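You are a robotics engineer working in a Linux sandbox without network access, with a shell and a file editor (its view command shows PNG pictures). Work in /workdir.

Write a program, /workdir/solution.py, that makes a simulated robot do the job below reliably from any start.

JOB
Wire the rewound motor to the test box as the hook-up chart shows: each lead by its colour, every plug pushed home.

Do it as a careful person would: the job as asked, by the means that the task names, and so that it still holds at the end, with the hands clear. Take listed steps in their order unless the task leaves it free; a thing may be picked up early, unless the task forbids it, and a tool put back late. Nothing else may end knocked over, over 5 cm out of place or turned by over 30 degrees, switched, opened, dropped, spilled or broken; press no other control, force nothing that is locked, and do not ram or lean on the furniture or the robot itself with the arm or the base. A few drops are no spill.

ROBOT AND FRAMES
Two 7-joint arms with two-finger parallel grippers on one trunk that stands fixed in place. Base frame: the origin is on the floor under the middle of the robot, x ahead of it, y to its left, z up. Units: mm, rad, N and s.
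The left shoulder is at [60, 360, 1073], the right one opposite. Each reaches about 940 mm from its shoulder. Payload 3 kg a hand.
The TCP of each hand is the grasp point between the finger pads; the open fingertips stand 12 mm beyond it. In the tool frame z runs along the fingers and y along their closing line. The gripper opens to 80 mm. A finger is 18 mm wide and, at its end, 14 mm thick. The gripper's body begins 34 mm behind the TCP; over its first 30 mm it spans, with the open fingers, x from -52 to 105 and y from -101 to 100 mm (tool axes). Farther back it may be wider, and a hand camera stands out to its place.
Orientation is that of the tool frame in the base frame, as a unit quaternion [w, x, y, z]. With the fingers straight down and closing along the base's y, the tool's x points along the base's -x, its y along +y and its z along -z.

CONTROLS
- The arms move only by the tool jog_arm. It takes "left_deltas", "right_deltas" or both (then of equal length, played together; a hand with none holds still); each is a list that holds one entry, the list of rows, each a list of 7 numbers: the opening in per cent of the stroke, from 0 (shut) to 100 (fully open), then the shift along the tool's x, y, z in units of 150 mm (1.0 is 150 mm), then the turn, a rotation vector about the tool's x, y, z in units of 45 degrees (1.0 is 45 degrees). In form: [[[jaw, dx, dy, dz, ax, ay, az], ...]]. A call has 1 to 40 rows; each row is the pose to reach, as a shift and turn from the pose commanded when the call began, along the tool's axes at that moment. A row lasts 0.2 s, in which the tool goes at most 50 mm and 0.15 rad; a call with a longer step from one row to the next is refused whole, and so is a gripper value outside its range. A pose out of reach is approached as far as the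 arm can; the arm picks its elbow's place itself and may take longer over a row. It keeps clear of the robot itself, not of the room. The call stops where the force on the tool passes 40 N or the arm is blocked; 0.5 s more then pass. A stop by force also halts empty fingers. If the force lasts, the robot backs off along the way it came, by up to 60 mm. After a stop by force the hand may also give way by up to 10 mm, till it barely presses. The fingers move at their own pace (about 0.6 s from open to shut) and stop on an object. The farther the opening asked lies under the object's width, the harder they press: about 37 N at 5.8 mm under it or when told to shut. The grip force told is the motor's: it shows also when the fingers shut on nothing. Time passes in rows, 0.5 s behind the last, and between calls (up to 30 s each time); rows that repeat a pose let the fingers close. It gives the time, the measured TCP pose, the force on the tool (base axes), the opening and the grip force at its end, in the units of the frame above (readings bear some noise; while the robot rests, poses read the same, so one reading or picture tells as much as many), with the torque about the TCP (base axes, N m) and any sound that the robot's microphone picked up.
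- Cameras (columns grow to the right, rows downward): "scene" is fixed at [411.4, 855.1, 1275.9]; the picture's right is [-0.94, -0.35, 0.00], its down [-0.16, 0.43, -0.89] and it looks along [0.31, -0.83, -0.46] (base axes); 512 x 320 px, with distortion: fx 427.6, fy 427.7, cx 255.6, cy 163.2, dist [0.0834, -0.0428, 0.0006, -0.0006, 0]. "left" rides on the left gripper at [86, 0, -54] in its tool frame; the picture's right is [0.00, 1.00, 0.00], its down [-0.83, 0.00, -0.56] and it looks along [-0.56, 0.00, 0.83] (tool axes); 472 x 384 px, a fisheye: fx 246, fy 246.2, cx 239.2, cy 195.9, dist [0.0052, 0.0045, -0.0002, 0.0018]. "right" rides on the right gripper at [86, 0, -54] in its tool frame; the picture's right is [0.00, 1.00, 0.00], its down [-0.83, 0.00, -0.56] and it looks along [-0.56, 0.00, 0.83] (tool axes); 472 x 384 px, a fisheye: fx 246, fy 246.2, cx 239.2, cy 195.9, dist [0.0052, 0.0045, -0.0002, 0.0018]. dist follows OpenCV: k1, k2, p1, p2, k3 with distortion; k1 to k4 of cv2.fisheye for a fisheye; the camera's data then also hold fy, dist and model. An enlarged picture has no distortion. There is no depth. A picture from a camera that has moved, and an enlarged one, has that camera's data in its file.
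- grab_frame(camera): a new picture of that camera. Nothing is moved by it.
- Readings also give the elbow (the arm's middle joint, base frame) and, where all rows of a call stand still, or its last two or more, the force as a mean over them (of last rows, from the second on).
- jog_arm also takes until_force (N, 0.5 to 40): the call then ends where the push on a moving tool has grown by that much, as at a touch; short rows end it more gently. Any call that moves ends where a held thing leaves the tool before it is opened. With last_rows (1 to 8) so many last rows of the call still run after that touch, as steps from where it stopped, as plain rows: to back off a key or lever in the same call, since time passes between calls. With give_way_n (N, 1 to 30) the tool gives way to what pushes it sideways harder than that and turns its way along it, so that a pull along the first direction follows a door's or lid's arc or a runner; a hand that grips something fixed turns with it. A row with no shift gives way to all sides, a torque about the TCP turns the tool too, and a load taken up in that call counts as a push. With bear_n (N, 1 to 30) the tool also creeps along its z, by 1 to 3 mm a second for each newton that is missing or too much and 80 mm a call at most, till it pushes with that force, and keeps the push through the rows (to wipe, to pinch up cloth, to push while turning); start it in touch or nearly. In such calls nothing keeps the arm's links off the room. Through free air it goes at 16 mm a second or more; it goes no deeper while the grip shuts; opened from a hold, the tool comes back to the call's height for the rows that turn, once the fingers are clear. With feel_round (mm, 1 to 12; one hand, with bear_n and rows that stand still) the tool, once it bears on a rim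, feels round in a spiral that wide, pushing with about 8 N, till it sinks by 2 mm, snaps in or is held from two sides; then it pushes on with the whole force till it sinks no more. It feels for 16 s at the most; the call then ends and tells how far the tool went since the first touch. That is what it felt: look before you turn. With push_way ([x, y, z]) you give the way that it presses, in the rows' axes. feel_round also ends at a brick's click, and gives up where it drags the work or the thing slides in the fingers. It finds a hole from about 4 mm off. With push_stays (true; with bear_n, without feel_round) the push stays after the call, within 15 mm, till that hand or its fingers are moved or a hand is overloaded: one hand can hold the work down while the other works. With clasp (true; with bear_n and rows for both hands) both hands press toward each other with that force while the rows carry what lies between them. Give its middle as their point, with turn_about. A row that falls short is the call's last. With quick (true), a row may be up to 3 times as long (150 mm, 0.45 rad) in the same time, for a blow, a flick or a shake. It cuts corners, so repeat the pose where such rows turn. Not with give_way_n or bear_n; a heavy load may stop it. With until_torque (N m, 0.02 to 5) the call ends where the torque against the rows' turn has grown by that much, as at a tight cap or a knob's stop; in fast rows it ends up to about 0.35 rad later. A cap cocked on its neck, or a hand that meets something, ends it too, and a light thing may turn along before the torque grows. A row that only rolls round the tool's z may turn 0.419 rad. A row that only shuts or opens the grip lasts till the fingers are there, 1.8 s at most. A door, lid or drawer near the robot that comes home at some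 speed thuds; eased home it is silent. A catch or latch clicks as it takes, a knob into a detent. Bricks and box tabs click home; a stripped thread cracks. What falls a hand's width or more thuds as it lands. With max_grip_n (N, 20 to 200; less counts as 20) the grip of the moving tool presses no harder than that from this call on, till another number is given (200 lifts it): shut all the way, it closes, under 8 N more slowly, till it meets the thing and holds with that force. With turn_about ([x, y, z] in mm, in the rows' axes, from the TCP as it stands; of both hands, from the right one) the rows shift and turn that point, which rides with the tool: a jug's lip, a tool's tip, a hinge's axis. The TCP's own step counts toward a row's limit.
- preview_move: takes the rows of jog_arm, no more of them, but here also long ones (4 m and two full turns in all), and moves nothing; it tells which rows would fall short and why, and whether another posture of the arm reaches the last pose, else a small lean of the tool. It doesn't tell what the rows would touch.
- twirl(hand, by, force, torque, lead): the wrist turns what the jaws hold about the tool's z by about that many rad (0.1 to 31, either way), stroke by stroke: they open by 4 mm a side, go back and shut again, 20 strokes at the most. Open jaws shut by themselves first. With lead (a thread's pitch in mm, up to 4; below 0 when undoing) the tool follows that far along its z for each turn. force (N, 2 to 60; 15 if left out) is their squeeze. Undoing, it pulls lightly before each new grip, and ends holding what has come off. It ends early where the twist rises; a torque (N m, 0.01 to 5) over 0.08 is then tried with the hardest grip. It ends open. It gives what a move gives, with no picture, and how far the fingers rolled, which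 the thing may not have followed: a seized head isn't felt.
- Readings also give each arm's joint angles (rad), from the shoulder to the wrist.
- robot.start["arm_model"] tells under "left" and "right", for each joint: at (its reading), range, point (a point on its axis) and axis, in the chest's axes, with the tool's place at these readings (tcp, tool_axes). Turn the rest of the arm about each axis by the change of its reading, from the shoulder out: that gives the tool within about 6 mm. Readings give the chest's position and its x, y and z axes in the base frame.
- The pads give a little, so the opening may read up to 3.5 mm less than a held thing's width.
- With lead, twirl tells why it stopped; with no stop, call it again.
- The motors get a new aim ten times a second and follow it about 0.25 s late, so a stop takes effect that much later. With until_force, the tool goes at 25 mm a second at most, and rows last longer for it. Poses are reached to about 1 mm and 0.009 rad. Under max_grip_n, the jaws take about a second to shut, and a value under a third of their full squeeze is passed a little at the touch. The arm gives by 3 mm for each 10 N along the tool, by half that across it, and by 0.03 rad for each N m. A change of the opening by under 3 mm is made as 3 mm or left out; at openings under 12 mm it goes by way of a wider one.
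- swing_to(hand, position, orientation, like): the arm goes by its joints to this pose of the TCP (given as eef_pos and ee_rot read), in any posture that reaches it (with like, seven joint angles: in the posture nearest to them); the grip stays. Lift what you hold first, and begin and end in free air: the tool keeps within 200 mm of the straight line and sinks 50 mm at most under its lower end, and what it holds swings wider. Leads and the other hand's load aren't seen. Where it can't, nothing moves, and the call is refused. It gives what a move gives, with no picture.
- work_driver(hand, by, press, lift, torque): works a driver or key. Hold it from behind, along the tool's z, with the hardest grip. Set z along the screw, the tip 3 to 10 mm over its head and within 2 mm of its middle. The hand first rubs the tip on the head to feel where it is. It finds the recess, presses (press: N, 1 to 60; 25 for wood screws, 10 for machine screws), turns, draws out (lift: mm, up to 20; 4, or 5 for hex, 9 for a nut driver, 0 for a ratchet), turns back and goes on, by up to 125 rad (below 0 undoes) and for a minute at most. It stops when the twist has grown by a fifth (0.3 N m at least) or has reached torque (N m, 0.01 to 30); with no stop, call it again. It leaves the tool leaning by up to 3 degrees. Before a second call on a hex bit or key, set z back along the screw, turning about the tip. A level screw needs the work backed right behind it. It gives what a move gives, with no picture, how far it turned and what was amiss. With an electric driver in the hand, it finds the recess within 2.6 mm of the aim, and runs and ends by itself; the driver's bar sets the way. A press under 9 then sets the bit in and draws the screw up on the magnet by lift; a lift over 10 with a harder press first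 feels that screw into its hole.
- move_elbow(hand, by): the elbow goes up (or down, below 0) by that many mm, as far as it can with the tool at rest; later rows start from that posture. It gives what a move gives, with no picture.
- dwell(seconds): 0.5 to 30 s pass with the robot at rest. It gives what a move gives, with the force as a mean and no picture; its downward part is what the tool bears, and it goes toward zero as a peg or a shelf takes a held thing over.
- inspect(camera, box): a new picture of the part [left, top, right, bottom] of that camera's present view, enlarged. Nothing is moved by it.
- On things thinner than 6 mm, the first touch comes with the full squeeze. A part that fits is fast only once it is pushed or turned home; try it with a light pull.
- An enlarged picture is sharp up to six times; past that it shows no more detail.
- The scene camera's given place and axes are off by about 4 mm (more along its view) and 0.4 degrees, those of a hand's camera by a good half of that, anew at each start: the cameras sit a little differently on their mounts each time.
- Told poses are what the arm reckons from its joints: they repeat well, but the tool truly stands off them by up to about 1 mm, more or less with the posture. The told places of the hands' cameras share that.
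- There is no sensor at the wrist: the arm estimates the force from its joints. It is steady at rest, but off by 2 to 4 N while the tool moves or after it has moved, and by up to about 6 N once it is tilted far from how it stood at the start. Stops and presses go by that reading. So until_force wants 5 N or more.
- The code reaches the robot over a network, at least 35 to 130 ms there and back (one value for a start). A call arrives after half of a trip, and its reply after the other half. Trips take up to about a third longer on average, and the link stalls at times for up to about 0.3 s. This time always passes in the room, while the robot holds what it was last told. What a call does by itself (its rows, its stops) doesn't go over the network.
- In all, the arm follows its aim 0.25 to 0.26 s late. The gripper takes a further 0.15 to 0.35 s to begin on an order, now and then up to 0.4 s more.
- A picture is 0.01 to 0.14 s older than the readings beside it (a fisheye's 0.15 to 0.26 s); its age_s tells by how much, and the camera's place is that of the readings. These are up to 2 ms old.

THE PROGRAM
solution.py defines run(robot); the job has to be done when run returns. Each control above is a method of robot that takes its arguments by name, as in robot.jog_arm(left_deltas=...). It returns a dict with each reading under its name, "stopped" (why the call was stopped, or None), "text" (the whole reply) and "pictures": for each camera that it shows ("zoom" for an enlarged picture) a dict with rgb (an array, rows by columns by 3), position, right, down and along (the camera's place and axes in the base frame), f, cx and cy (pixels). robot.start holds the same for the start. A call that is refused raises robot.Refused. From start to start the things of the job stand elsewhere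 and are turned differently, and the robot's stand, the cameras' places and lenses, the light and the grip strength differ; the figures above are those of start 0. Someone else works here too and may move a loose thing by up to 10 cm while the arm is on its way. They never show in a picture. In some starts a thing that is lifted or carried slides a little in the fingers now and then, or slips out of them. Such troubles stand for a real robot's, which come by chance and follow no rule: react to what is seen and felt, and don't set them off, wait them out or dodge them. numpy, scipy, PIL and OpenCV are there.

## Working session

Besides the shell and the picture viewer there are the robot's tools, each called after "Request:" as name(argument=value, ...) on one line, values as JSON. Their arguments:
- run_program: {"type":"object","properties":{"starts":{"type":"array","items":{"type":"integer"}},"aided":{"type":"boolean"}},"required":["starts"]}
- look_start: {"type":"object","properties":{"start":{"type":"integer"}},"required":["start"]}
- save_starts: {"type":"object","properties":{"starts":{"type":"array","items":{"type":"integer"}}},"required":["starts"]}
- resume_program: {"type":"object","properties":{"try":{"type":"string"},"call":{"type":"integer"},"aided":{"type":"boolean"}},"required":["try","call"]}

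Start 0 reads:
time_s: 0.0
left_eef_pos: [629.5, 289.4, 985.3]
left_ee_rot: [0.0, 0.0, 1.0, 0.0]
left_force: [0.0, 0.0, 0.0]
left_wrist_torque: [0.0, 0.0, 0.0]
left_grip_width: 79.9
left_gripper_force: 0.1
left_joint angles: [0.091, 0.173, 0.033, 2.079, -0.007, 0.89, 0.129]
left_elbow: [195.2, 345.1, 1370.0]
right_eef_pos: [472.9, -222.4, 994.4]
right_ee_rot: [0.001, -0.001, 1.0, 0.0]
right_force: [0.0, 0.0, 0.0]
right_wrist_torque: [0.0, 0.0, 0.0]
right_grip_width: 79.9
right_gripper_force: 0.1
right_joint angles: [0.169, -0.236, 0.152, 2.543, 0.047, 0.829, 0.284]
right_elbow: [63.9, -347.0, 1398.9]
chest position: [0.2, 0.0, 1073.0]
chest axes: [[1.0, 0.0, 0.0], [0.0, 1.0, 0.0], [0.0, 0.0, 1.0]]
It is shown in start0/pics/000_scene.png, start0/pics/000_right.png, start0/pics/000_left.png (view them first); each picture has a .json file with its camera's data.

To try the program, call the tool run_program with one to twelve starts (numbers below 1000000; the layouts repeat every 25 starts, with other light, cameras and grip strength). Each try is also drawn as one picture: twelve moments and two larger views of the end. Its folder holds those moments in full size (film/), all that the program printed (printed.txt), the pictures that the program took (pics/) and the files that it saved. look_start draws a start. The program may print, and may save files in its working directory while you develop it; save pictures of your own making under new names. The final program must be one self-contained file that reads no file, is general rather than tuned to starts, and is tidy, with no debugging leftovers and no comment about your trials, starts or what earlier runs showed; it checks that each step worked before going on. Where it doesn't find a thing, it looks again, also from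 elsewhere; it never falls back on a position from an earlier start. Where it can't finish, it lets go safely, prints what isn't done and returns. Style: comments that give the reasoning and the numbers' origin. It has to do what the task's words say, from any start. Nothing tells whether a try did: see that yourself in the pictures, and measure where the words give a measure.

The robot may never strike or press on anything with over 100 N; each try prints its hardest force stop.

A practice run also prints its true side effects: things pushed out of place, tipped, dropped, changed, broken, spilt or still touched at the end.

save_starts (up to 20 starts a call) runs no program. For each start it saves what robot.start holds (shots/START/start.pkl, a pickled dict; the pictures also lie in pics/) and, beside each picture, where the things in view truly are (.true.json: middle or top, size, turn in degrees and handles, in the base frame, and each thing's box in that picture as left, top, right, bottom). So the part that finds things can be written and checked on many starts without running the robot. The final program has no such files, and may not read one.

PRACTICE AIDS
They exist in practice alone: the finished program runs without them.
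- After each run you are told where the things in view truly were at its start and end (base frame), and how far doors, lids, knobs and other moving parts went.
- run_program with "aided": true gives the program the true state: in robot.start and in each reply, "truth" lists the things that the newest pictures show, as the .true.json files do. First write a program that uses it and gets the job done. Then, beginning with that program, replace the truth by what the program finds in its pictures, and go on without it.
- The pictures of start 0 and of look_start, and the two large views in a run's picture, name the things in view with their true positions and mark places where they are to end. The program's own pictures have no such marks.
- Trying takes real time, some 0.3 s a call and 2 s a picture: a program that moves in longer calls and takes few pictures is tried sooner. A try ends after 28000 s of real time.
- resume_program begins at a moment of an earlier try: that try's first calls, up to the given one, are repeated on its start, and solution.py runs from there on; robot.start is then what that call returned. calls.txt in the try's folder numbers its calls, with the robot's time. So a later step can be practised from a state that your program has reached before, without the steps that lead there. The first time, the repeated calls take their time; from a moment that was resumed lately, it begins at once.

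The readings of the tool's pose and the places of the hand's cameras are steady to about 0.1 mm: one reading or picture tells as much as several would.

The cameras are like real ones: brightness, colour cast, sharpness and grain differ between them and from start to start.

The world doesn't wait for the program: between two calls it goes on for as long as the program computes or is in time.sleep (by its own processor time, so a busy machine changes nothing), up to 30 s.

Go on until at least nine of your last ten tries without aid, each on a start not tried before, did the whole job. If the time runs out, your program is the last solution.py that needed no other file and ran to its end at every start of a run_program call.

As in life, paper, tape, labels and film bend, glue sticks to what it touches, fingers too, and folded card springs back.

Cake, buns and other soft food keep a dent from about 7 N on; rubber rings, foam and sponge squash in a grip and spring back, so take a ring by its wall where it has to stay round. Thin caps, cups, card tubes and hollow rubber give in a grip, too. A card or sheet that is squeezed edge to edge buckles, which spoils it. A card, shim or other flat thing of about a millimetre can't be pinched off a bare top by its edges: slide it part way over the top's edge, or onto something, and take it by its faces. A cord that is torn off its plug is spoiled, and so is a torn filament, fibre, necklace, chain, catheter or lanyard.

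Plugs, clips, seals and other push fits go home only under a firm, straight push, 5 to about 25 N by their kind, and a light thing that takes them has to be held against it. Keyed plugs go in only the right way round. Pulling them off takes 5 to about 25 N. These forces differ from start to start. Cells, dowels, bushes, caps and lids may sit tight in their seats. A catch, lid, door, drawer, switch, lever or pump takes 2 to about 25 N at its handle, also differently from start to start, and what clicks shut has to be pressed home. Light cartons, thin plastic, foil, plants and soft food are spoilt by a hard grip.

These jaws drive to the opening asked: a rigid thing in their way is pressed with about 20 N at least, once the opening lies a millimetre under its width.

```bash
cd /workdir; ls -laR . | head -50; cat start0/pics/*.json; nproc; free -g; python3 -c "import cv2, numpy, scipy; print(cv2.__version__, numpy.__version__, scipy.__version__)"; pip list 2>/dev/null
```

```text
.:
total 16
drwxr-xr-x  4 agent agent 4096 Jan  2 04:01 .
drwxr-xr-x 22 root  root  4096 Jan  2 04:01 ..
drwxr-xr-x  2 agent agent 4096 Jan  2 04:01 pics
drwxr-xr-x  3 agent agent 4096 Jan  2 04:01 start0

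./pics:
total 8
drwxr-xr-x 2 agent agent 4096 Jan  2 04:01 .
drwxr-xr-x 4 agent agent 4096 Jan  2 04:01 ..

./start0:
total 12
drwxr-xr-x 3 agent agent 4096 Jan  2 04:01 .
drwxr-xr-x 4 agent agent 4096 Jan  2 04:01 ..
drwxr-xr-x 2 agent agent 4096 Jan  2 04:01 pics

./start0/pics:
total 832
drwxr-xr-x 2 agent agent   4096 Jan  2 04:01 .
drwxr-xr-x 3 agent agent   4096 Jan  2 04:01 ..
-rw-r--r-- 1 agent agent    265 Jan  1  1970 000_left.json
-rw-r--r-- 1 agent agent 269308 Jan  1  1970 000_left.png
-rw-r--r-- 1 agent agent    270 Jan  1  1970 000_right.json
-rw-r--r-- 1 agent agent 288703 Jan  1  1970 000_right.png
-rw-r--r-- 1 agent agent    275 Jan  1  1970 000_scene.json
-rw-r--r-- 1 agent agent 270120 Jan  1  1970 000_scene.png
{"position": [544.4, 289.9, 1039.9], "right": [-0.0006, 1.0, 0.0], "down": [0.8269, 0.0005, 0.5623], "along": [0.5623, 0.0003, -0.8269], "f": 246.0, "cx": 239.2, "cy": 195.9, "fy": 246.2, "dist": [0.0052, 0.0045, -0.0002, 0.0018], "model": "fisheye", "age_s": 0.23}{"position": [387.0, -222.7, 1050.6], "right": [-0.0016, 1.0, 0.0014], "down": [0.8255, 0.0005, 0.5644], "along": [0.5644, 0.0021, -0.8255], "f": 246.0, "cx": 239.2, "cy": 195.9, "fy": 246.2, "dist": [0.0052, 0.0045, -0.0002, 0.0018], "model": "fisheye", "age_s": 0.223}{"position": [411.4, 855.1, 1275.9], "right": [-0.9356, -0.3531, 0.0], "down": [-0.164, 0.4345, -0.8856], "along": [0.3127, -0.8286, -0.4644], "f": 427.6, "cx": 255.6, "cy": 163.2, "fy": 427.7, "dist": [0.0834, -0.0428, 0.0006, -0.0006, 0], "model": "radial", "age_s": 0.088}2
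               total        used        free      shared  buff/cache   available
Mem:               3           0           3           0           0           3
Swap:              0           0           0
4.12.0 2.3.5 1.16.1
```

View /workdir/start0/pics/000_scene.png

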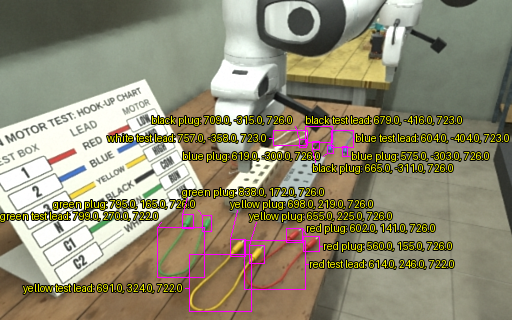

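View /workdir/start0/pics/000_right.png

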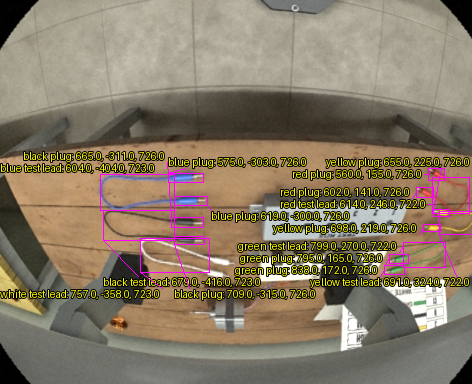

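View /workdir/start0/pics/000_left.png

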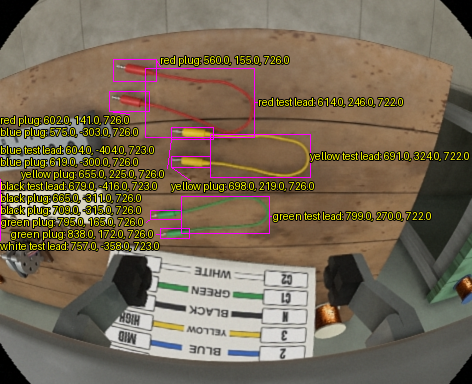

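Request:
save_starts(starts=[0,1,2,3,4,5,6,7,8,9,10,11])

```text
shots/0: start.pkl, pics/000_scene.true.json, pics/000_right.true.json, pics/000_left.true.json
shots/1: start.pkl, pics/000_scene.true.json, pics/000_right.true.json, pics/000_left.true.json
shots/2: start.pkl, pics/000_scene.true.json, pics/000_right.true.json, pics/000_left.true.json
shots/3: start.pkl, pics/000_scene.true.json, pics/000_right.true.json, pics/000_left.true.json
shots/4: start.pkl, pics/000_scene.true.json, pics/000_right.true.json, pics/000_left.true.json
shots/5: start.pkl, pics/000_scene.true.json, pics/000_right.true.json, pics/000_left.true.json
shots/6: start.pkl, pics/000_scene.true.json, pics/000_right.true.json, pics/000_left.true.json
shots/7: start.pkl, pics/000_scene.true.json, pics/000_right.true.json, pics/000_left.true.json
shots/8: start.pkl, pics/000_scene.true.json, pics/000_right.true.json, pics/000_left.true.json
shots/9: start.pkl, pics/000_scene.true.json, pics/000_right.true.json, pics/000_left.true.json
shots/10: start.pkl, pics/000_scene.true.json, pics/000_right.true.json, pics/000_left.true.json
shots/11: start.pkl, pics/000_scene.true.json, pics/000_right.true.json, pics/000_left.true.json
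```

```bash
cd /workdir; ls -R shots/0; for c in scene right left; do echo $c; cat shots/0/pics/000_$c.true.json; echo; done; python3 -c "
import pickle
s=pickle.load(open('shots/0/start.pkl','rb'))
for k,v in s.items():
    if k=='pictures':
        for c,p in v.items(): print(c,{kk:(vv if kk!='rgb' else vv.shape) for kk,vv in p.items()})
    else: print(k,':',v)
"
```

```text
shots/0:
pics
start.pkl

shots/0/pics:
000_left.json
000_left.png
000_left.true.json
000_right.json
000_right.png
000_right.true.json
000_scene.json
000_scene.png
000_scene.true.json
scene
{"time_s": 0.0, "things": [{"name": "red test lead", "centre": [614.0, 246.0, 722.0], "corners": [[569.0, 180.0, 726.0], [610.0, 166.0, 726.0], [655.0, 286.0, 722.0], [614.0, 306.0, 722.0]], "top_z": 726.0, "box": [244, 240, 305, 289]}, {"name": "red plug", "centre": [560.0, 155.0, 726.0], "size": [12.0, 12.0, 56.0], "yaw": -13.0, "tilt": 90, "foot_top_z": [720.0, 733.0], "box": [303, 236, 319, 251]}, {"name": "red plug", "centre": [602.0, 141.0, 726.0], "size": [12.0, 12.0, 56.0], "yaw": 148.0, "tilt": 90, "foot_top_z": [720.0, 732.0], "box": [286, 228, 302, 242]}, {"name": "blue test lead", "centre": [604.0, -404.0, 723.0], "corners": [[577.0, -329.0, 726.0], [587.0, -459.0, 722.0], [635.0, -454.0, 722.0], [621.0, -325.0, 726.0]], "top_z": 726.0, "box": [331, 130, 353, 147]}, {"name": "blue plug", "centre": [575.0, -303.0, 726.0], "size": [12.0, 12.0, 56.0], "yaw": 173.0, "tilt": 90, "foot_top_z": [720.0, 732.0], "box": [342, 146, 347, 156]}, {"name": "blue plug", "centre": [619.0, -300.0, 726.0], "size": [12.0, 12.0, 56.0], "yaw": 116.0, "tilt": 90, "foot_top_z": [720.0, 732.0], "box": [327, 145, 333, 153]}, {"name": "yellow test lead", "centre": [691.0, 324.0, 722.0], "corners": [[658.0, 251.0, 726.0], [702.0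, 245.0, 726.0], [717.0, 382.0, 722.0], [680.0, 384.0, 722.0]], "top_z": 726.0, "box": [189, 254, 251, 311]}, {"name": "yellow plug", "centre": [655.0, 225.0, 726.0], "size": [12.0, 12.0, 56.0], "yaw": -5.0, "tilt": 90, "foot_top_z": [720.0, 733.0], "box": [249, 245, 264, 263]}, {"name": "yellow plug", "centre": [698.0, 219.0, 726.0], "size": [12.0, 12.0, 56.0], "yaw": 164.0, "tilt": 90, "foot_top_z": [720.0, 732.0], "box": [230, 239, 245, 256]}, {"name": "black test lead", "centre": [679.0, -416.0, 723.0], "corners": [[654.0, -473.0, 722.0], [697.0, -470.0, 722.0], [707.0, -340.0, 726.0], [663.0, -337.0, 726.0]], "top_z": 726.0, "box": [305, 126, 332, 142]}, {"name": "black plug", "centre": [665.0, -311.0, 726.0], "size": [12.0, 12.0, 56.0], "yaw": 165.0, "tilt": 90, "foot_top_z": [720.0, 732.0], "box": [312, 141, 319, 149]}, {"name": "black plug", "centre": [709.0, -315.0, 726.0], "size": [12.0, 12.0, 56.0], "yaw": 5.0, "tilt": 90, "foot_top_z": [720.0, 732.0], "box": [299, 139, 306, 147]}, {"name": "green test lead", "centre": [799.0, 270.0, 722.0], "corners": [[769.0, 319.0, 722.0], [790.0, 190.0, 726.0], [833.0, 198.0, 726.0], [810.0, 332.0, 722.0]], "top_z": 726.0, "box": [157, 227, 204, 277]}, {"name": "green plug", "centre": [795.0, 165.0, 726.0], "size": [12.0, 12.0, 56.0], "yaw": 15.0, "tilt": 90, "foot_top_z": [720.0, 733.0], "box": [202, 215, 211, 231]}, {"name": "green plug", "centre": [838.0, 172.0, 726.0], "size": [12.0, 12.0, 56.0], "yaw": -176.0, "tilt": 90, "foot_top_z": [720.0, 733.0], "box": [182, 214, 193, 228]}, {"name": "white test lead", "centre": [757.0, -358.0, 723.0], "corners": [[716.0, -403.0, 722.0], [761.0, -415.0, 722.0], [802.0, -292.0, 726.0], [760.0, -278.0, 726.0]], "top_z": 726.0, "box": [273, 130, 307, 145]}]}
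right
{"time_s": 0.0, "things": [{"name": "red test lead", "centre": [614.0, 246.0, 722.0], "corners": [[569.0, 180.0, 726.0], [610.0, 166.0, 726.0], [655.0, 286.0, 722.0], [614.0, 306.0, 722.0]], "top_z": 726.0, "box": [432, 177, 469, 213]}, {"name": "red plug", "centre": [560.0, 155.0, 726.0], "size": [12.0, 12.0, 56.0], "yaw": -13.0, "tilt": 90, "foot_top_z": [720.0, 733.0], "box": [428, 168, 444, 180]}, {"name": "red plug", "centre": [602.0, 141.0, 726.0], "size": [12.0, 12.0, 56.0], "yaw": 148.0, "tilt": 90, "foot_top_z": [720.0, 732.0], "box": [416, 187, 433, 197]}, {"name": "blue test lead", "centre": [604.0, -404.0, 723.0], "corners": [[577.0, -329.0, 726.0], [587.0, -459.0, 722.0], [635.0, -454.0, 722.0], [621.0, -325.0, 726.0]], "top_z": 726.0, "box": [100, 174, 174, 210]}, {"name": "blue plug", "centre": [575.0, -303.0, 726.0], "size": [12.0, 12.0, 56.0], "yaw": 173.0, "tilt": 90, "foot_top_z": [720.0, 732.0], "box": [168, 173, 203, 182]}, {"name": "blue plug", "centre": [619.0, -300.0, 726.0], "size": [12.0, 12.0, 56.0], "yaw": 116.0, "tilt": 90, "foot_top_z": [720.0, 732.0], "box": [174, 196, 207, 205]}, {"name": "yellow test lead", "centre": [691.0, 324.0, 722.0], "corners": [[658.0, 251.0, 726.0], [702.0, 245.0, 726.0], [717.0, 382.0, 722.0], [680.0, 384.0, 722.0]], "top_z": 726.0, "box": [439, 211, 474, 234]}, {"name": "yellow plug", "centre": [655.0, 225.0, 726.0], "size": [12.0, 12.0, 56.0], "yaw": -5.0, "tilt": 90, "foot_top_z": [720.0, 733.0], "box": [433, 209, 449, 216]}, {"name": "yellow plug", "centre": [698.0, 219.0, 726.0], "size": [12.0, 12.0, 56.0], "yaw": 164.0, "tilt": 90, "foot_top_z": [720.0, 732.0], "box": [423, 224, 440, 231]}, {"name": "black test lead", "centre": [679.0, -416.0, 723.0], "corners": [[654.0, -473.0, 722.0], [697.0, -470.0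, 722.0], [707.0, -340.0, 726.0], [663.0, -337.0, 726.0]], "top_z": 726.0, "box": [103, 210, 174, 240]}, {"name": "black plug", "centre": [665.0, -311.0, 726.0], "size": [12.0, 12.0, 56.0], "yaw": 165.0, "tilt": 90, "foot_top_z": [720.0, 732.0], "box": [171, 217, 203, 227]}, {"name": "black plug", "centre": [709.0, -315.0, 726.0], "size": [12.0, 12.0, 56.0], "yaw": 5.0, "tilt": 90, "foot_top_z": [720.0, 732.0], "box": [174, 236, 204, 244]}, {"name": "green test lead", "centre": [799.0, 270.0, 722.0], "corners": [[769.0, 319.0, 722.0], [790.0, 190.0, 726.0], [833.0, 198.0, 726.0], [810.0, 332.0, 722.0]], "top_z": 726.0, "box": [403, 242, 445, 267]}, {"name": "green plug", "centre": [795.0, 165.0, 726.0], "size": [12.0, 12.0, 56.0], "yaw": 15.0, "tilt": 90, "foot_top_z": [720.0, 733.0], "box": [389, 254, 408, 263]}, {"name": "green plug", "centre": [838.0, 172.0, 726.0], "size": [12.0, 12.0, 56.0], "yaw": -176.0, "tilt": 90, "foot_top_z": [720.0, 733.0], "box": [384, 265, 404, 274]}, {"name": "white test lead", "centre": [757.0, -358.0, 723.0], "corners": [[716.0, -403.0, 722.0], [761.0, -415.0, 722.0], [802.0, -292.0, 726.0], [760.0, -278.0, 726.0]], "top_z": 726.0, "box": [140, 238, 209, 272]}]}
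left
{"time_s": 0.0, "things": [{"name": "red test lead", "centre": [614.0, 246.0, 722.0], "corners": [[569.0, 180.0, 726.0], [610.0, 166.0, 726.0], [655.0, 286.0, 722.0], [614.0, 306.0, 722.0]], "top_z": 726.0, "box": [145, 68, 254, 137]}, {"name": "red plug", "centre": [560.0, 155.0, 726.0], "size": [12.0, 12.0, 56.0], "yaw": -13.0, "tilt": 90, "foot_top_z": [720.0, 733.0], "box": [113, 59, 156, 81]}, {"name": "red plug", "centre": [602.0, 141.0, 726.0], "size": [12.0, 12.0, 56.0], "yaw": 148.0, "tilt": 90, "foot_top_z": [720.0, 732.0], "box": [109, 91, 149, 111]}, {"name": "blue test lead", "centre": [604.0, -404.0, 723.0], "corners": [[577.0, -329.0, 726.0], [587.0, -459.0, 722.0], [635.0, -454.0, 722.0], [621.0, -325.0, 726.0]], "top_z": 726.0, "box": [-43, 146, -37, 152]}, {"name": "blue plug", "centre": [575.0, -303.0, 726.0], "size": [12.0, 12.0, 56.0], "yaw": 173.0, "tilt": 90, "foot_top_z": [720.0, 732.0], "box": [-40, 121, -32, 131]}, {"name": "blue plug", "centre": [619.0, -300.0, 726.0], "size": [12.0, 12.0, 56.0], "yaw": 116.0, "tilt": 90, "foot_top_z": [720.0, 732.0], "box": [-37, 139, -25, 149]}, {"name": "yellow test lead", "centre": [691.0, 324.0, 722.0], "corners": [[658.0, 251.0, 726.0], [702.0, 245.0, 726.0], [717.0, 382.0, 722.0], [680.0, 384.0, 722.0]], "top_z": 726.0, "box": [210, 134, 310, 177]}, {"name": "yellow plug", "centre": [655.0, 225.0, 726.0], "size": [12.0, 12.0, 56.0], "yaw": -5.0, "tilt": 90, "foot_top_z": [720.0, 733.0], "box": [171, 127, 213, 139]}, {"name": "yellow plug", "centre": [698.0, 219.0, 726.0], "size": [12.0, 12.0, 56.0], "yaw": 164.0, "tilt": 90, "foot_top_z": [720.0, 732.0], "box": [171, 156, 210, 167]}, {"name": "black test lead", "centre": [679.0, -416.0, 723.0], "corners": [[654.0, -473.0, 722.0], [697.0, -470.0, 722.0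], [707.0, -340.0, 726.0], [663.0, -337.0, 726.0]], "top_z": 726.0, "box": [-45, 157, -24, 182]}, {"name": "black plug", "centre": [665.0, -311.0, 726.0], "size": [12.0, 12.0, 56.0], "yaw": 165.0, "tilt": 90, "foot_top_z": [720.0, 732.0], "box": [-33, 159, -20, 168]}, {"name": "black plug", "centre": [709.0, -315.0, 726.0], "size": [12.0, 12.0, 56.0], "yaw": 5.0, "tilt": 90, "foot_top_z": [720.0, 732.0], "box": [-26, 176, -13, 183]}, {"name": "green test lead", "centre": [799.0, 270.0, 722.0], "corners": [[769.0, 319.0, 722.0], [790.0, 190.0, 726.0], [833.0, 198.0, 726.0], [810.0, 332.0, 722.0]], "top_z": 726.0, "box": [181, 196, 269, 233]}, {"name": "green plug", "centre": [795.0, 165.0, 726.0], "size": [12.0, 12.0, 56.0], "yaw": 15.0, "tilt": 90, "foot_top_z": [720.0, 733.0], "box": [150, 210, 181, 219]}, {"name": "green plug", "centre": [838.0, 172.0, 726.0], "size": [12.0, 12.0, 56.0], "yaw": -176.0, "tilt": 90, "foot_top_z": [720.0, 733.0], "box": [160, 228, 189, 238]}, {"name": "white test lead", "centre": [757.0, -358.0, 723.0], "corners": [[716.0, -403.0, 722.0], [761.0, -415.0, 722.0], [802.0, -292.0, 726.0], [760.0, -278.0, 726.0]], "top_z": 726.0, "box": [-33, 179, 0, 212]}]}
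stopped : None
text : time_s: 0.0
left_eef_pos: [629.5, 289.4, 985.3]
left_ee_rot: [0.0, 0.0, 1.0, 0.0]
left_force: [0.0, 0.0, 0.0]
left_wrist_torque: [0.0, 0.0, 0.0]
left_grip_width: 79.9
left_gripper_force: 0.1
left_joint angles: [0.091, 0.173, 0.033, 2.079, -0.007, 0.89, 0.129]
left_elbow: [195.2, 345.1, 1370.0]
right_eef_pos: [472.9, -222.4, 994.4]
right_ee_rot: [0.001, -0.001, 1.0, 0.0]
right_force: [0.0, 0.0, 0.0]
right_wrist_torque: [0.0, 0.0, 0.0]
right_grip_width: 79.9
right_gripper_force: 0.1
right_joint angles: [0.169, -0.236, 0.152, 2.543, 0.047, 0.829, 0.284]
right_elbow: [63.9, -347.0, 1398.9]
chest position: [0.2, 0.0, 1073.0]
chest axes: [[1.0, 0.0, 0.0], [0.0, 1.0, 0.0], [0.0, 0.0, 1.0]]
time_s : 0.0
left_eef_pos : [629.5, 289.4, 985.3]
left_ee_rot : [0.0, 0.0, 1.0, 0.0]
left_force : [0.0, 0.0, 0.0]
left_wrist_torque : [0.0, 0.0, 0.0]
left_grip_width : 79.9
left_gripper_force : 0.1
left_joint angles : [0.091, 0.173, 0.033, 2.079, -0.007, 0.89, 0.129]
left_elbow : [195.2, 345.1, 1370.0]
right_eef_pos : [472.9, -222.4, 994.4]
right_ee_rot : [0.001, -0.001, 1.0, 0.0]
right_force : [0.0, 0.0, 0.0]
right_wrist_torque : [0.0, 0.0, 0.0]
right_grip_width : 79.9
right_gripper_force : 0.1
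right_joint angles : [0.169, -0.236, 0.152, 2.543, 0.047, 0.829, 0.284]
right_elbow : [63.9, -347.0, 1398.9]
chest position : [0.2, 0.0, 1073.0]
chest axes : [[1.0, 0.0, 0.0], [0.0, 1.0, 0.0], [0.0, 0.0, 1.0]]
scene {'position': array([ 411.4,  855.1, 1275.9]), 'right': array([-0.9356, -0.3531,  0.    ]), 'down': array([-0.164 ,  0.4345, -0.8856]), 'along': array([ 0.3127, -0.8286, -0.4644]), 'f': 427.6, 'cx': 255.6, 'cy': 163.2, 'fy': 427.7, 'dist': array([ 0.0834, -0.0428,  0.0006, -0.0006,  0.    ]), 'model': 'radial', 'age_s': 0.088, 'rgb': (320, 512, 3)}
right {'position': array([ 387. , -222.7, 1050.6]), 'right': array([-0.0016,  1.    ,  0.0014]), 'down': array([8.255e-01, 5.000e-04, 5.644e-01]), 'along': array([ 0.5644,  0.0021, -0.8255]), 'f': 246.0, 'cx': 239.2, 'cy': 195.9, 'fy': 246.2, 'dist': array([ 0.0052,  0.0045, -0.0002,  0.0018]), 'model': 'fisheye', 'age_s': 0.223, 'rgb': (384, 472, 3)}
left {'position': array([ 544.4,  289.9, 1039.9]), 'right': array([-6.e-04,  1.e+00,  0.e+00]), 'down': array([8.269e-01, 5.000e-04, 5.623e-01]), 'along': array([ 5.623e-01,  3.000e-04, -8.269e-01]), 'f': 246.0, 'cx': 239.2, 'cy': 195.9, 'fy': 246.2, 'dist': array([ 0.0052,  0.0045, -0.0002,  0.0018]), 'model': 'fisheye', 'age_s': 0.23, 'rgb': (384, 472, 3)}
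arm_model : {'left': {'at': [0.09163, 0.17261, 0.03281, 2.07939, -0.00681, 0.88942, 0.12863], 'range': [[-2.86234, 2.86234], [-1.72788, 1.72788], [-2.86234, 2.86234], [0.10472, 3.03687], [-2.86234, 2.86234], [-0.57596, 3.12414], [-3.64774, 2.07694]], 'point': [[60.0, 360.0, 0.0], [60.0, 360.0, 0.0], [114.1, 355.0, 311.3], [194.7, 344.9, 297.1], [542.1, 300.6, 119.4], [542.1, 300.6, 119.4], [629.4, 289.3, 12.4]], 'axis': [[0.0, 0.0, -1.0], [0.0915, 0.9958, 0.0], [-0.1711, 0.0157, -0.9851], [0.1236, 0.9923, -0.0056], [-0.7704, 0.0995, 0.6297], [0.1279, 0.9918, -0.0003], [-0.0001, 0.0004, 1.0]], 'slides': [False, False, False, False, False, False, False], 'tcp': [629.5, 289.3, -87.6], 'tool_axes': [[-1.0, -0.0005, -0.0001], [-0.0005, 1.0, -0.0004], [0.0001, -0.0004, -1.0]]}, 'right': {'at': [0.16947, -0.23492, 0.15202, 2.54364, 0.04782, 0.82833, 0.28397], 'range': [[-2.86234, 2.86234], [-1.72788, 1.72788], [-2.86234, 2.86234], [0.10472, 3.03687], [-2.86234, 2.86234], [-0.57596, 3.12414], [-3.64774, 2.07694]], 'point': [[60.0, -360.0, 0.0], [60.0, -360.0, 0.0], [-12.5, -372.4, 307.3], [63.5, -346.7, 326.3], [387.9, -247.5, 128.3], [387.9, -247.5, 128.3], [472.6, -222.7, 21.5]], 'axis': [[0.0, 0.0, 1.0], [-0.1686, 0.9857, 0.0], [-0.2295, -0.0392, 0.9725], [-0.3119, 0.9495, -0.0353], [0.7087, 0.2078, -0.6742], [-0.2813, 0.9596, 0.0], [0.0024, 0.0007, -1.0]], 'slides': [False, False, False, False, False, False, False], 'tcp': [472.9, -222.6, -78.5], 'tool_axes': [[-1.0, -0.0011, -0.0024], [-0.0011, 1.0, 0.0007], [0.0024, 0.0007, -1.0]]}}
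```

Request:
look_start(start=1)

```text
time_s: 0.0
left_eef_pos: [567.6, 130.0, 991.5]
left_ee_rot: [0.0, 0.0, 1.0, 0.0]
left_force: [0.0, 0.0, 0.0]
left_wrist_torque: [0.0, 0.0, 0.0]
left_grip_width: 80.0
left_gripper_force: 0.1
left_joint angles: [0.346, 0.12, 0.08, 2.135, -0.012, 0.888, 0.433]
left_elbow: [170.0, 313.1, 1376.9]
right_eef_pos: [572.9, -265.2, 997.0]
right_ee_rot: [0.0, -0.001, 1.0, 0.0]
right_force: [0.0, 0.0, 0.0]
right_wrist_torque: [0.0, 0.0, 0.0]
right_grip_width: 80.0
right_gripper_force: 0.1
right_joint angles: [0.103, 0.012, 0.079, 2.257, -0.002, 0.873, 0.183]
right_elbow: [145.2, -344.9, 1387.9]
chest position: [-0.0, 0.0, 1072.9]
chest axes: [[1.0, 0.0004, 0.0], [-0.0004, 1.0, 0.0], [0.0, 0.0, 1.0]]
pictures: runs/002_start1/pics/000_scene.png, runs/002_start1/pics/000_right.png, runs/002_start1/pics/000_left.png
```

```bash
cd /workdir; mkdir -p dev; cat > dev/mont.py <<'E'
import sys, cv2, numpy as np
def montage(paths, cols, scale=1.0):
    ims=[cv2.imread(p) for p in paths]
    ims=[cv2.resize(i,None,fx=scale,fy=scale,interpolation=cv2.INTER_CUBIC) for i in ims]
    h=max(i.shape[0] for i in ims); w=max(i.shape[1] for i in ims)
    rows=(len(ims)+cols-1)//cols
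    out=np.zeros((rows*h,cols*w,3),np.uint8)
    for k,i in enumerate(ims):
        out[k//cols*h:k//cols*h+i.shape[0],k%cols*w:k%cols*w+i.shape[1]]=i
    return out
if __name__=='__main__':
    cv2.imwrite(sys.argv[1],montage(sys.argv[4:],int(sys.argv[2]),float(sys.argv[3])))
E
python3 dev/mont.py dev/m1.png 3 1 shots/{0,1,2,3,4,5,6,7,8,9,10,11}/pics/000_scene.png
python3 dev/mont.py dev/m2.png 4 1 shots/{0,1,2,3,4,5}/pics/000_{right,left}.png
python3 dev/mont.py dev/m3.png 4 1 shots/{6,7,8,9,10,11}/pics/000_{right,left}.png
cat shots/*/pics/*.true.json | grep -o '"name": "[^"]*"' | sort | uniq -c
```

```text
     72 "name": "black plug"
     36 "name": "black test lead"
     72 "name": "blue plug"
     36 "name": "blue test lead"
     72 "name": "green plug"
     36 "name": "green test lead"
     72 "name": "red plug"
     36 "name": "red test lead"
     36 "name": "white test lead"
     72 "name": "yellow plug"
     36 "name": "yellow test lead"
```

View /workdir/dev/m1.png

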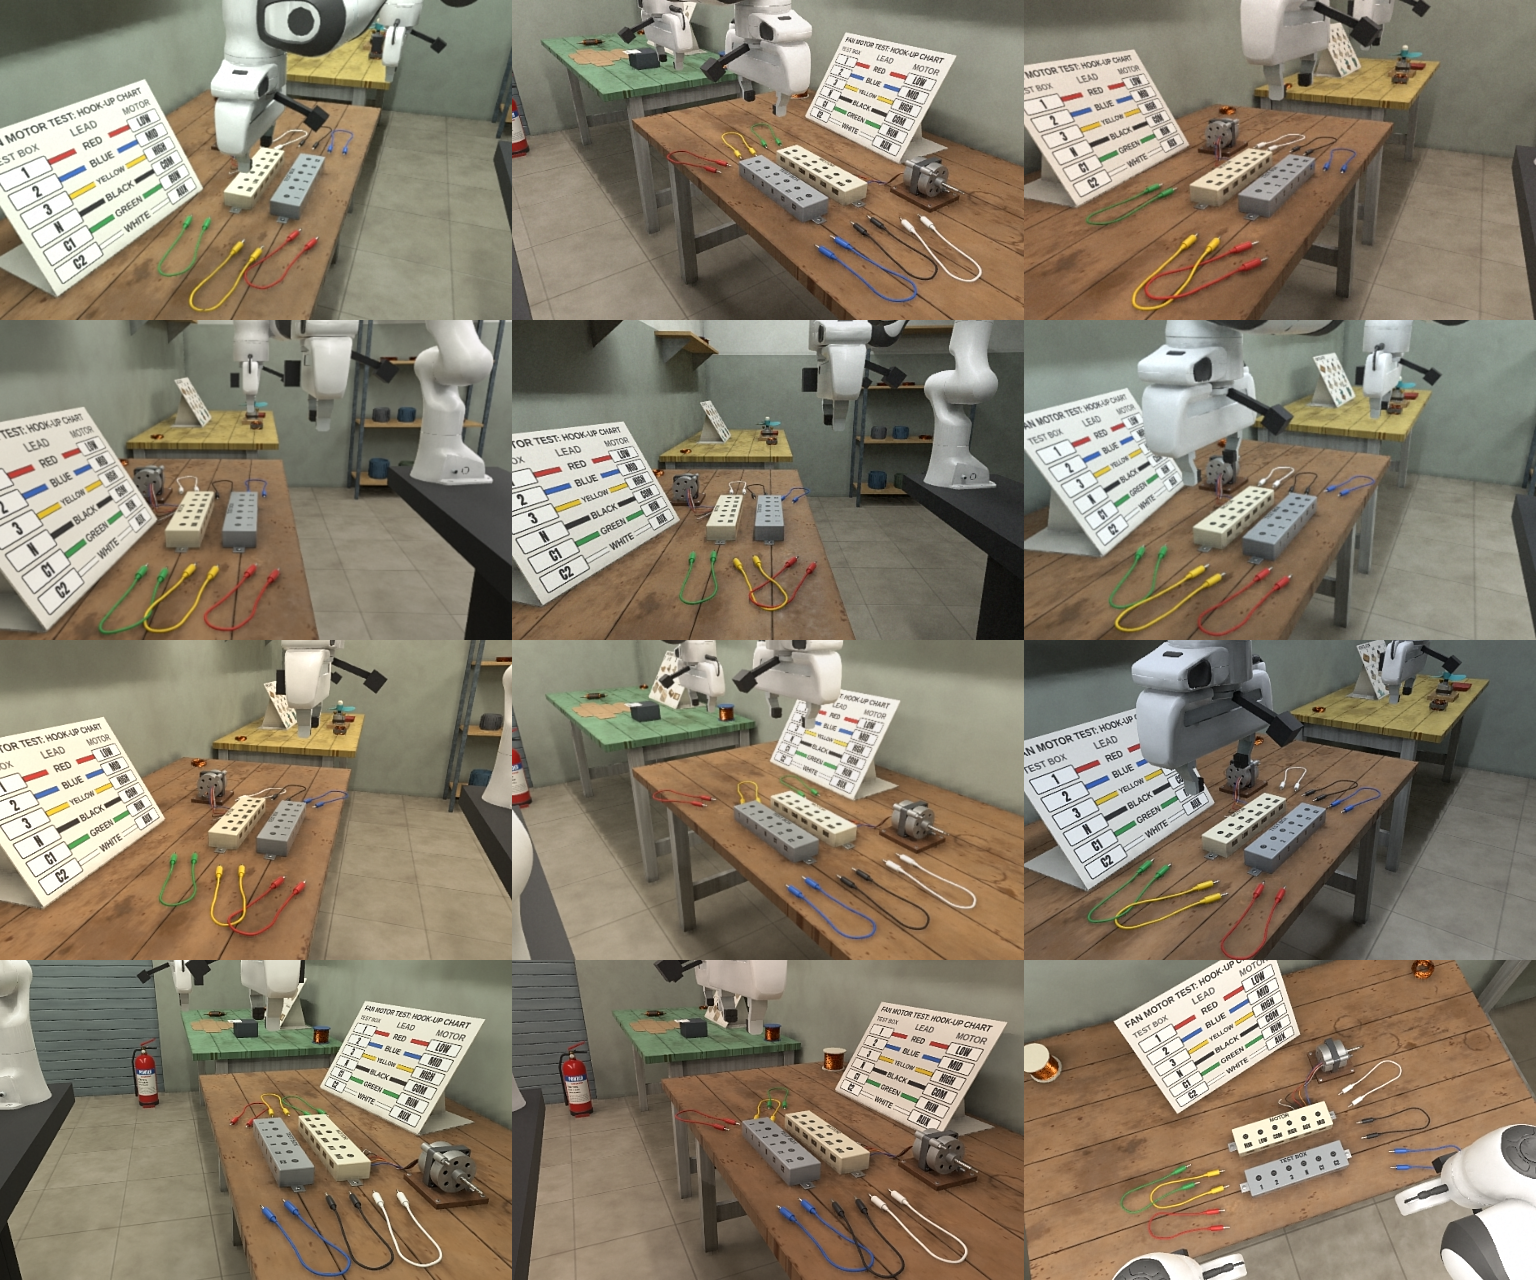

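View /workdir/dev/m2.png

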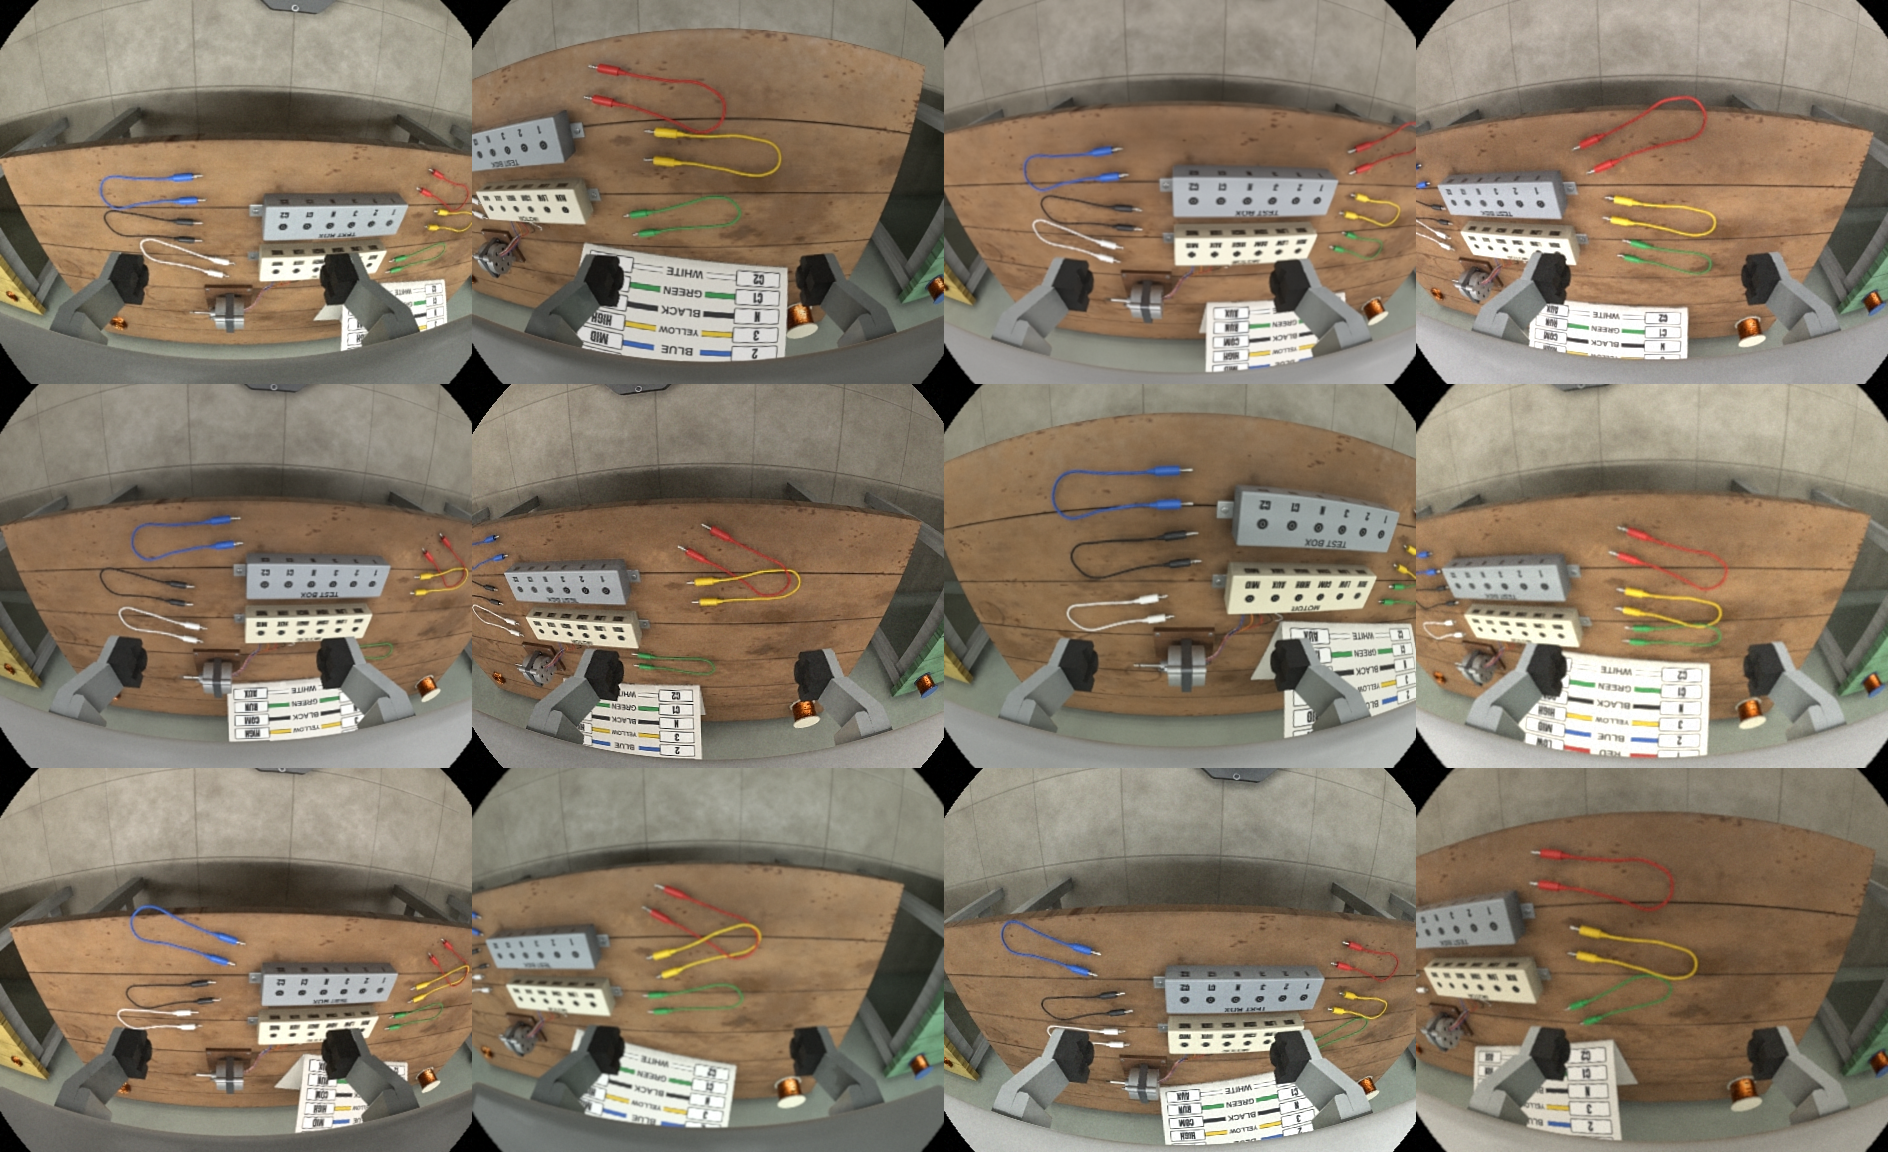

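```bash
cd /workdir; cat > dev/base.py <<'E'
import numpy as np, cv2, pickle, time
from scipy.spatial.transform import Rotation as Rot
np.set_printoptions(precision=2, suppress=True, linewidth=200)
def unit(v):
    v=np.asarray(v,float); return v/np.linalg.norm(v)
def quat_R(q): return Rot.from_quat([q[1],q[2],q[3],q[0]]).as_matrix()
def R_quat(R):
    q=Rot.from_matrix(R).as_quat(); return [float(q[3]),float(q[0]),float(q[1]),float(q[2])]
def rotv(v): return Rot.from_rotvec(v).as_matrix()
def frame(z,y):
    z=unit(z); y=np.asarray(y,float); y=unit(y-z*(y@z)); return np.column_stack([np.cross(y,z),y,z])
DOWN=frame([0,0,-1],[0,1,0])
class Bot:
    def __init__(s,robot):
        s.r=robot; s.last=robot.start; s.jaw={h:min(100,s.last[h+'_grip_width']/0.8) for h in('left','right')}; s.n=0
    def pose(s,h): return np.array(s.last[h+'_eef_pos'],float), quat_R(s.last[h+'_ee_rot'])
    def call(s,name,**k):
        r=getattr(s.r,name)(**k)
        if 'left_eef_pos' in r: s.last=r
        return r
    def move(s,h,p=None,R=None,jaw=None,step=40,astep=0.13,hold=0,**k):
        p0,R0=s.pose(h)
        p=p0 if p is None else np.asarray(p,float); R=R0 if R is None else R
        if jaw is not None: s.jaw[h]=jaw
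        d=R0.T@(p-p0); w=Rot.from_matrix(R0.T@R).as_rotvec()
        n=int(max(1,np.ceil(np.linalg.norm(d)/step),np.ceil(np.linalg.norm(w)/astep)))
        rows=[[float(s.jaw[h])]+list(map(float,d*i/n/150))+list(map(float,w*i/n/(np.pi/4))) for i in range(1,n+1)]
        rows+= [rows[-1]]*hold
        r=s.call('jog_arm',**{h+'_deltas':[rows[:40]]},**k)
        p1,R1=s.pose(h)
        print('move',h,p1,'err',p1-p,round(np.linalg.norm(Rot.from_matrix(R1.T@R).as_rotvec()),3),'F',r[h+'_force'],'w',r[h+'_grip_width'],r[h+'_gripper_force'],r['stopped'])
        return r
    def keep(s,name,pic):
        pickle.dump({'pic':pic,'state':{k:v for k,v in s.last.items() if k!='pictures'}},open(f'{name}.pkl','wb'))
    def snap(s,cam,name):
        r=s.call('grab_frame',camera=cam); pic=r['pictures'][cam]; s.keep(name,pic); return pic
    def zoom(s,cam,box,name):
        r=s.call('inspect',camera=cam,box=[int(b) for b in box]); pic=r['pictures']['zoom']; s.keep(name,pic); return pic
E
cat dev/base.py > solution.py; cat >> solution.py <<'E'
def run(robot):
    b=Bot(robot)
    r=b.move('left',[600,350,1050],DOWN)
    print(r['text']); print(r.keys(), r['pictures'].keys() if 'pictures' in r else None)
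    b.move('right',[720,-90,900],DOWN)
    b.move('right',[720,-90,900],DOWN)
    b.snap('right','a1')
    r=robot.inspect(camera='right',box=[100,20,372,240]); print(r['text']); print({k:(v if k!='rgb' else v.shape) for k,v in r['pictures']['zoom'].items()})
    b.keep('a1z',r['pictures']['zoom'])
    r=robot.inspect(camera='right',box=[200,60,280,140]); print({k:(v if k!='rgb' else v.shape) for k,v in r['pictures']['zoom'].items()})
    b.move('right',[620,-90,860],DOWN)
    b.snap('right','a2')
    b.zoom('right',[100,60,372,280],'a2z')
    b.move('right',[660,-300,800],DOWN)
    b.snap('right','a3')
    b.zoom('right',[150,60,350,220],'a3z')
    # look at the other hand
    b.move('right',[560,-150,950],DOWN)
    b.move('left',[560,230,900],frame([0,-1,0],[-1,0,0])@rotv([0,0,0]))
    b.snap('left','a4')
    b.snap('scene','a5')
    print(robot.preview_move(left_deltas=[[[100,0,0,0.5,0,0,0],[100,0,0,1,0,0,0],[100,0,0,1.5,0,0,0],[100,0,0,2,0,0,0],[100,0,0,2.3,0,0,0],[100,0,0,2.5,0,0,0]]]))
E
```

```text
(no output)
```

Request:
run_program(starts=[0])

```text
start 0: the program ran to its end; ended at 13 s after 17 calls; force stops 0; side effects: none; picture: runs/003_start0/film.png
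truly, at the start (base frame, mm): red test lead middle [614.0, 246.0, 722.0]; red plug middle [560.0, 155.0, 726.0], turned -13.0 degrees; red plug middle [602.0, 141.0, 726.0], turned 148.0 degrees; blue test lead middle [604.0, -404.0, 723.0]; blue plug middle [575.0, -303.0, 726.0], turned 173.0 degrees; blue plug middle [619.0, -300.0, 726.0], turned 116.0 degrees; yellow test lead middle [691.0, 324.0, 722.0]; yellow plug middle [655.0, 225.0, 726.0], turned -5.0 degrees; yellow plug middle [698.0, 219.0, 726.0], turned 164.0 degrees; black test lead middle [679.0, -416.0, 723.0]; black plug middle [665.0, -311.0, 726.0], turned 165.0 degrees; black plug middle [709.0, -315.0, 726.0], turned 5.0 degrees; green test lead middle [799.0, 270.0, 722.0]; green plug middle [795.0, 165.0, 726.0], turned 15.0 degrees; green plug middle [838.0, 172.0, 726.0], turned -176.0 degrees; white test lead middle [757.0, -358.0, 723.0]
truly, at the end (base frame, mm): red test lead middle [614.0, 246.0, 722.0]; red plug middle [560.0, 155.0, 726.0], turned -13.0 degrees; red plug middle [602.0, 141.0, 726.0], turned 148.0 degrees; blue test lead middle [604.0, -404.0, 723.0]; blue plug middle [575.0, -303.0, 726.0], turned 173.0 degrees; blue plug middle [619.0, -300.0, 726.0], turned 116.0 degrees; yellow test lead middle [691.0, 324.0, 722.0]; yellow plug middle [655.0, 225.0, 726.0], turned -5.0 degrees; yellow plug middle [698.0, 219.0, 726.0], turned 164.0 degrees; black test lead middle [679.0, -416.0, 723.0]; black plug middle [665.0, -311.0, 726.0], turned 165.0 degrees; black plug middle [709.0, -315.0, 726.0], turned 5.0 degrees; green test lead middle [799.0, 270.0, 722.0]; green plug middle [795.0, 165.0, 726.0], turned 15.0 degrees; green plug middle [838.0, 172.0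, 726.0], turned -176.0 degrees; white test lead middle [757.0, -358.0, 723.0]
move left [ 599.9  350.1 1049.4] err [-0.1  0.1 -0.6] 0.002 F [0.0, 0.5, 0.9] w 79.9 0.1 None
time_s: 1.1
left_eef_pos: [599.9, 350.1, 1049.4]
left_ee_rot: [0.0, 0.0, 1.0, -0.001]
left_force: [0.0, 0.5, 0.9]
left_wrist_torque: [-0.03, -0.06, 0.14]
left_grip_width: 79.9
left_gripper_force: 0.1
left_joint angles: [0.031, -0.002, -0.014, 2.129, 0.002, 1.014, 0.017]
left_elbow: [141.9, 359.0, 1389.2]
right_eef_pos: [473.1, -222.4, 994.3]
right_ee_rot: [0.001, -0.001, 1.0, 0.001]
right_force: [-0.5, 0.0, 0.0]
right_wrist_torque: [-0.06, -0.08, 0.09]
right_grip_width: 79.9
right_gripper_force: 0.1
right_joint angles: [0.169, -0.236, 0.152, 2.543, 0.049, 0.829, 0.284]
right_elbow: [63.9, -347.0, 1398.9]
left joints allow a turn about the tool's z of: [3.665, -1.92]
chest position: [0.4, -0.1, 1073.0]
chest axes: [[1.0, 0.0, -0.0002], [0.0, 1.0, 0.0], [0.0002, 0.0, 1.0]]
dict_keys(['stopped', 'text', 'time_s', 'left_eef_pos', 'left_ee_rot', 'left_force', 'left_wrist_torque', 'left_grip_width', 'left_gripper_force', 'left_joint angles', 'left_elbow', 'right_eef_pos', 'right_ee_rot', 'right_force', 'right_wrist_torque', 'right_grip_width', 'right_gripper_force', 'right_joint angles', 'right_elbow', "left joints allow a turn about the tool's z of", 'chest position', 'chest axes', 'pictures']) dict_keys([])
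move right [719.9 -90.7 900.4] err [-0.1 -0.7  0.4] 0.003 F [-0.4, 0.0, 0.5] w 79.9 0.0 None
move right [720.2 -90.2 899.6] err [ 0.2 -0.2 -0.4] 0.003 F [0.4, -0.1, 0.2] w 79.9 0.0 None
1.25 times; it has an f, cx and cy of its own
{'position': array([634.1, -90.3, 955.8]), 'right': array([-0.,  1.,  0.]), 'down': array([0.83, 0.  , 0.56]), 'along': array([ 0.56,  0.  , -0.83]), 'f': 308.1, 'cx': 243.0, 'cy': 358.0, 'age_s': 0.219, 'rgb': (472, 472, 3)}
{'position': array([634.1, -90.3, 955.8]), 'right': array([-0.,  1.,  0.]), 'down': array([0.83, 0.  , 0.56]), 'along': array([ 0.56,  0.  , -0.83]), 'f': 1211.9, 'cx': 231.3, 'cy': 752.0, 'age_s': 0.222, 'rgb': (472, 472, 3)}
move right [619.6 -89.3 860. ] err [-0.4  0.7  0. ] 0.008 F [0.6, 0.2, -1.3] w 79.9 0.2 None
move right [ 660.5 -299.8  798.9] err [ 0.5  0.2 -1.1] 0.006 F [0.2, -0.3, 0.7] w 79.9 0.0 None
move right [ 558.8 -149.4  951.1] err [-1.2  0.6  1.1] 0.006 F [0.3, -0.3, -0.3] w 79.9 0.0 None
move left [560.6 230.1 899.4] err [ 0.6  0.1 -0.6] 0.0 F [0.6, 0.5, 5.2] w 79.9 0.1 None
{'stopped': None, 'text': 'every row is in reach', 'every row is in reach': '', 'pictures': {}}
```

```bash
cd /workdir; ls -R runs/003_start0 | head -60; cat runs/003_start0/calls.txt | cut -c1-200; python3 dev/mont.py dev/m1.png 3 1.3 runs/003_start0/pics/*.png
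```

```text
runs/003_start0:
a1.pkl
a1z.pkl
a2.pkl
a2z.pkl
a3.pkl
a3z.pkl
a4.pkl
a5.pkl
calls.txt
film
film.png
pics
printed.txt
solution.py

runs/003_start0/film:
00_0s.png
01_0s.png
02_5s.png
03_5s.png
04_5s.png
05_13s.png
06_13s.png
07_13s.png
08_13s.png
09_13s.png
10_13s.png
11_13s.png

runs/003_start0/pics:
000_left.json
000_left.png
000_right.json
000_right.png
000_scene.json
000_scene.png
004_right.json
004_right.png
005_zoom.json
005_zoom.png
006_zoom.json
006_zoom.png
009_right.json
009_right.png
010_zoom.json
010_zoom.png
012_right.json
012_right.png
013_zoom.json
013_zoom.png
017_left.json
017_left.png
018_scene.json
018_scene.png
1 1.1 s jog_arm
2 3.3 s jog_arm
3 4.1 s jog_arm
4 4.1 s grab_frame
5 4.2 s inspect
6 4.3 s inspect
7 5.5 s jog_arm
8 5.5 s grab_frame
9 5.6 s inspect
10 7.3 s jog_arm
11 7.4 s grab_frame
12 7.5 s inspect
13 9.2 s jog_arm
14 13.2 s jog_arm
15 13.3 s grab_frame
16 13.3 s grab_frame
17 13.4 s preview_move
```

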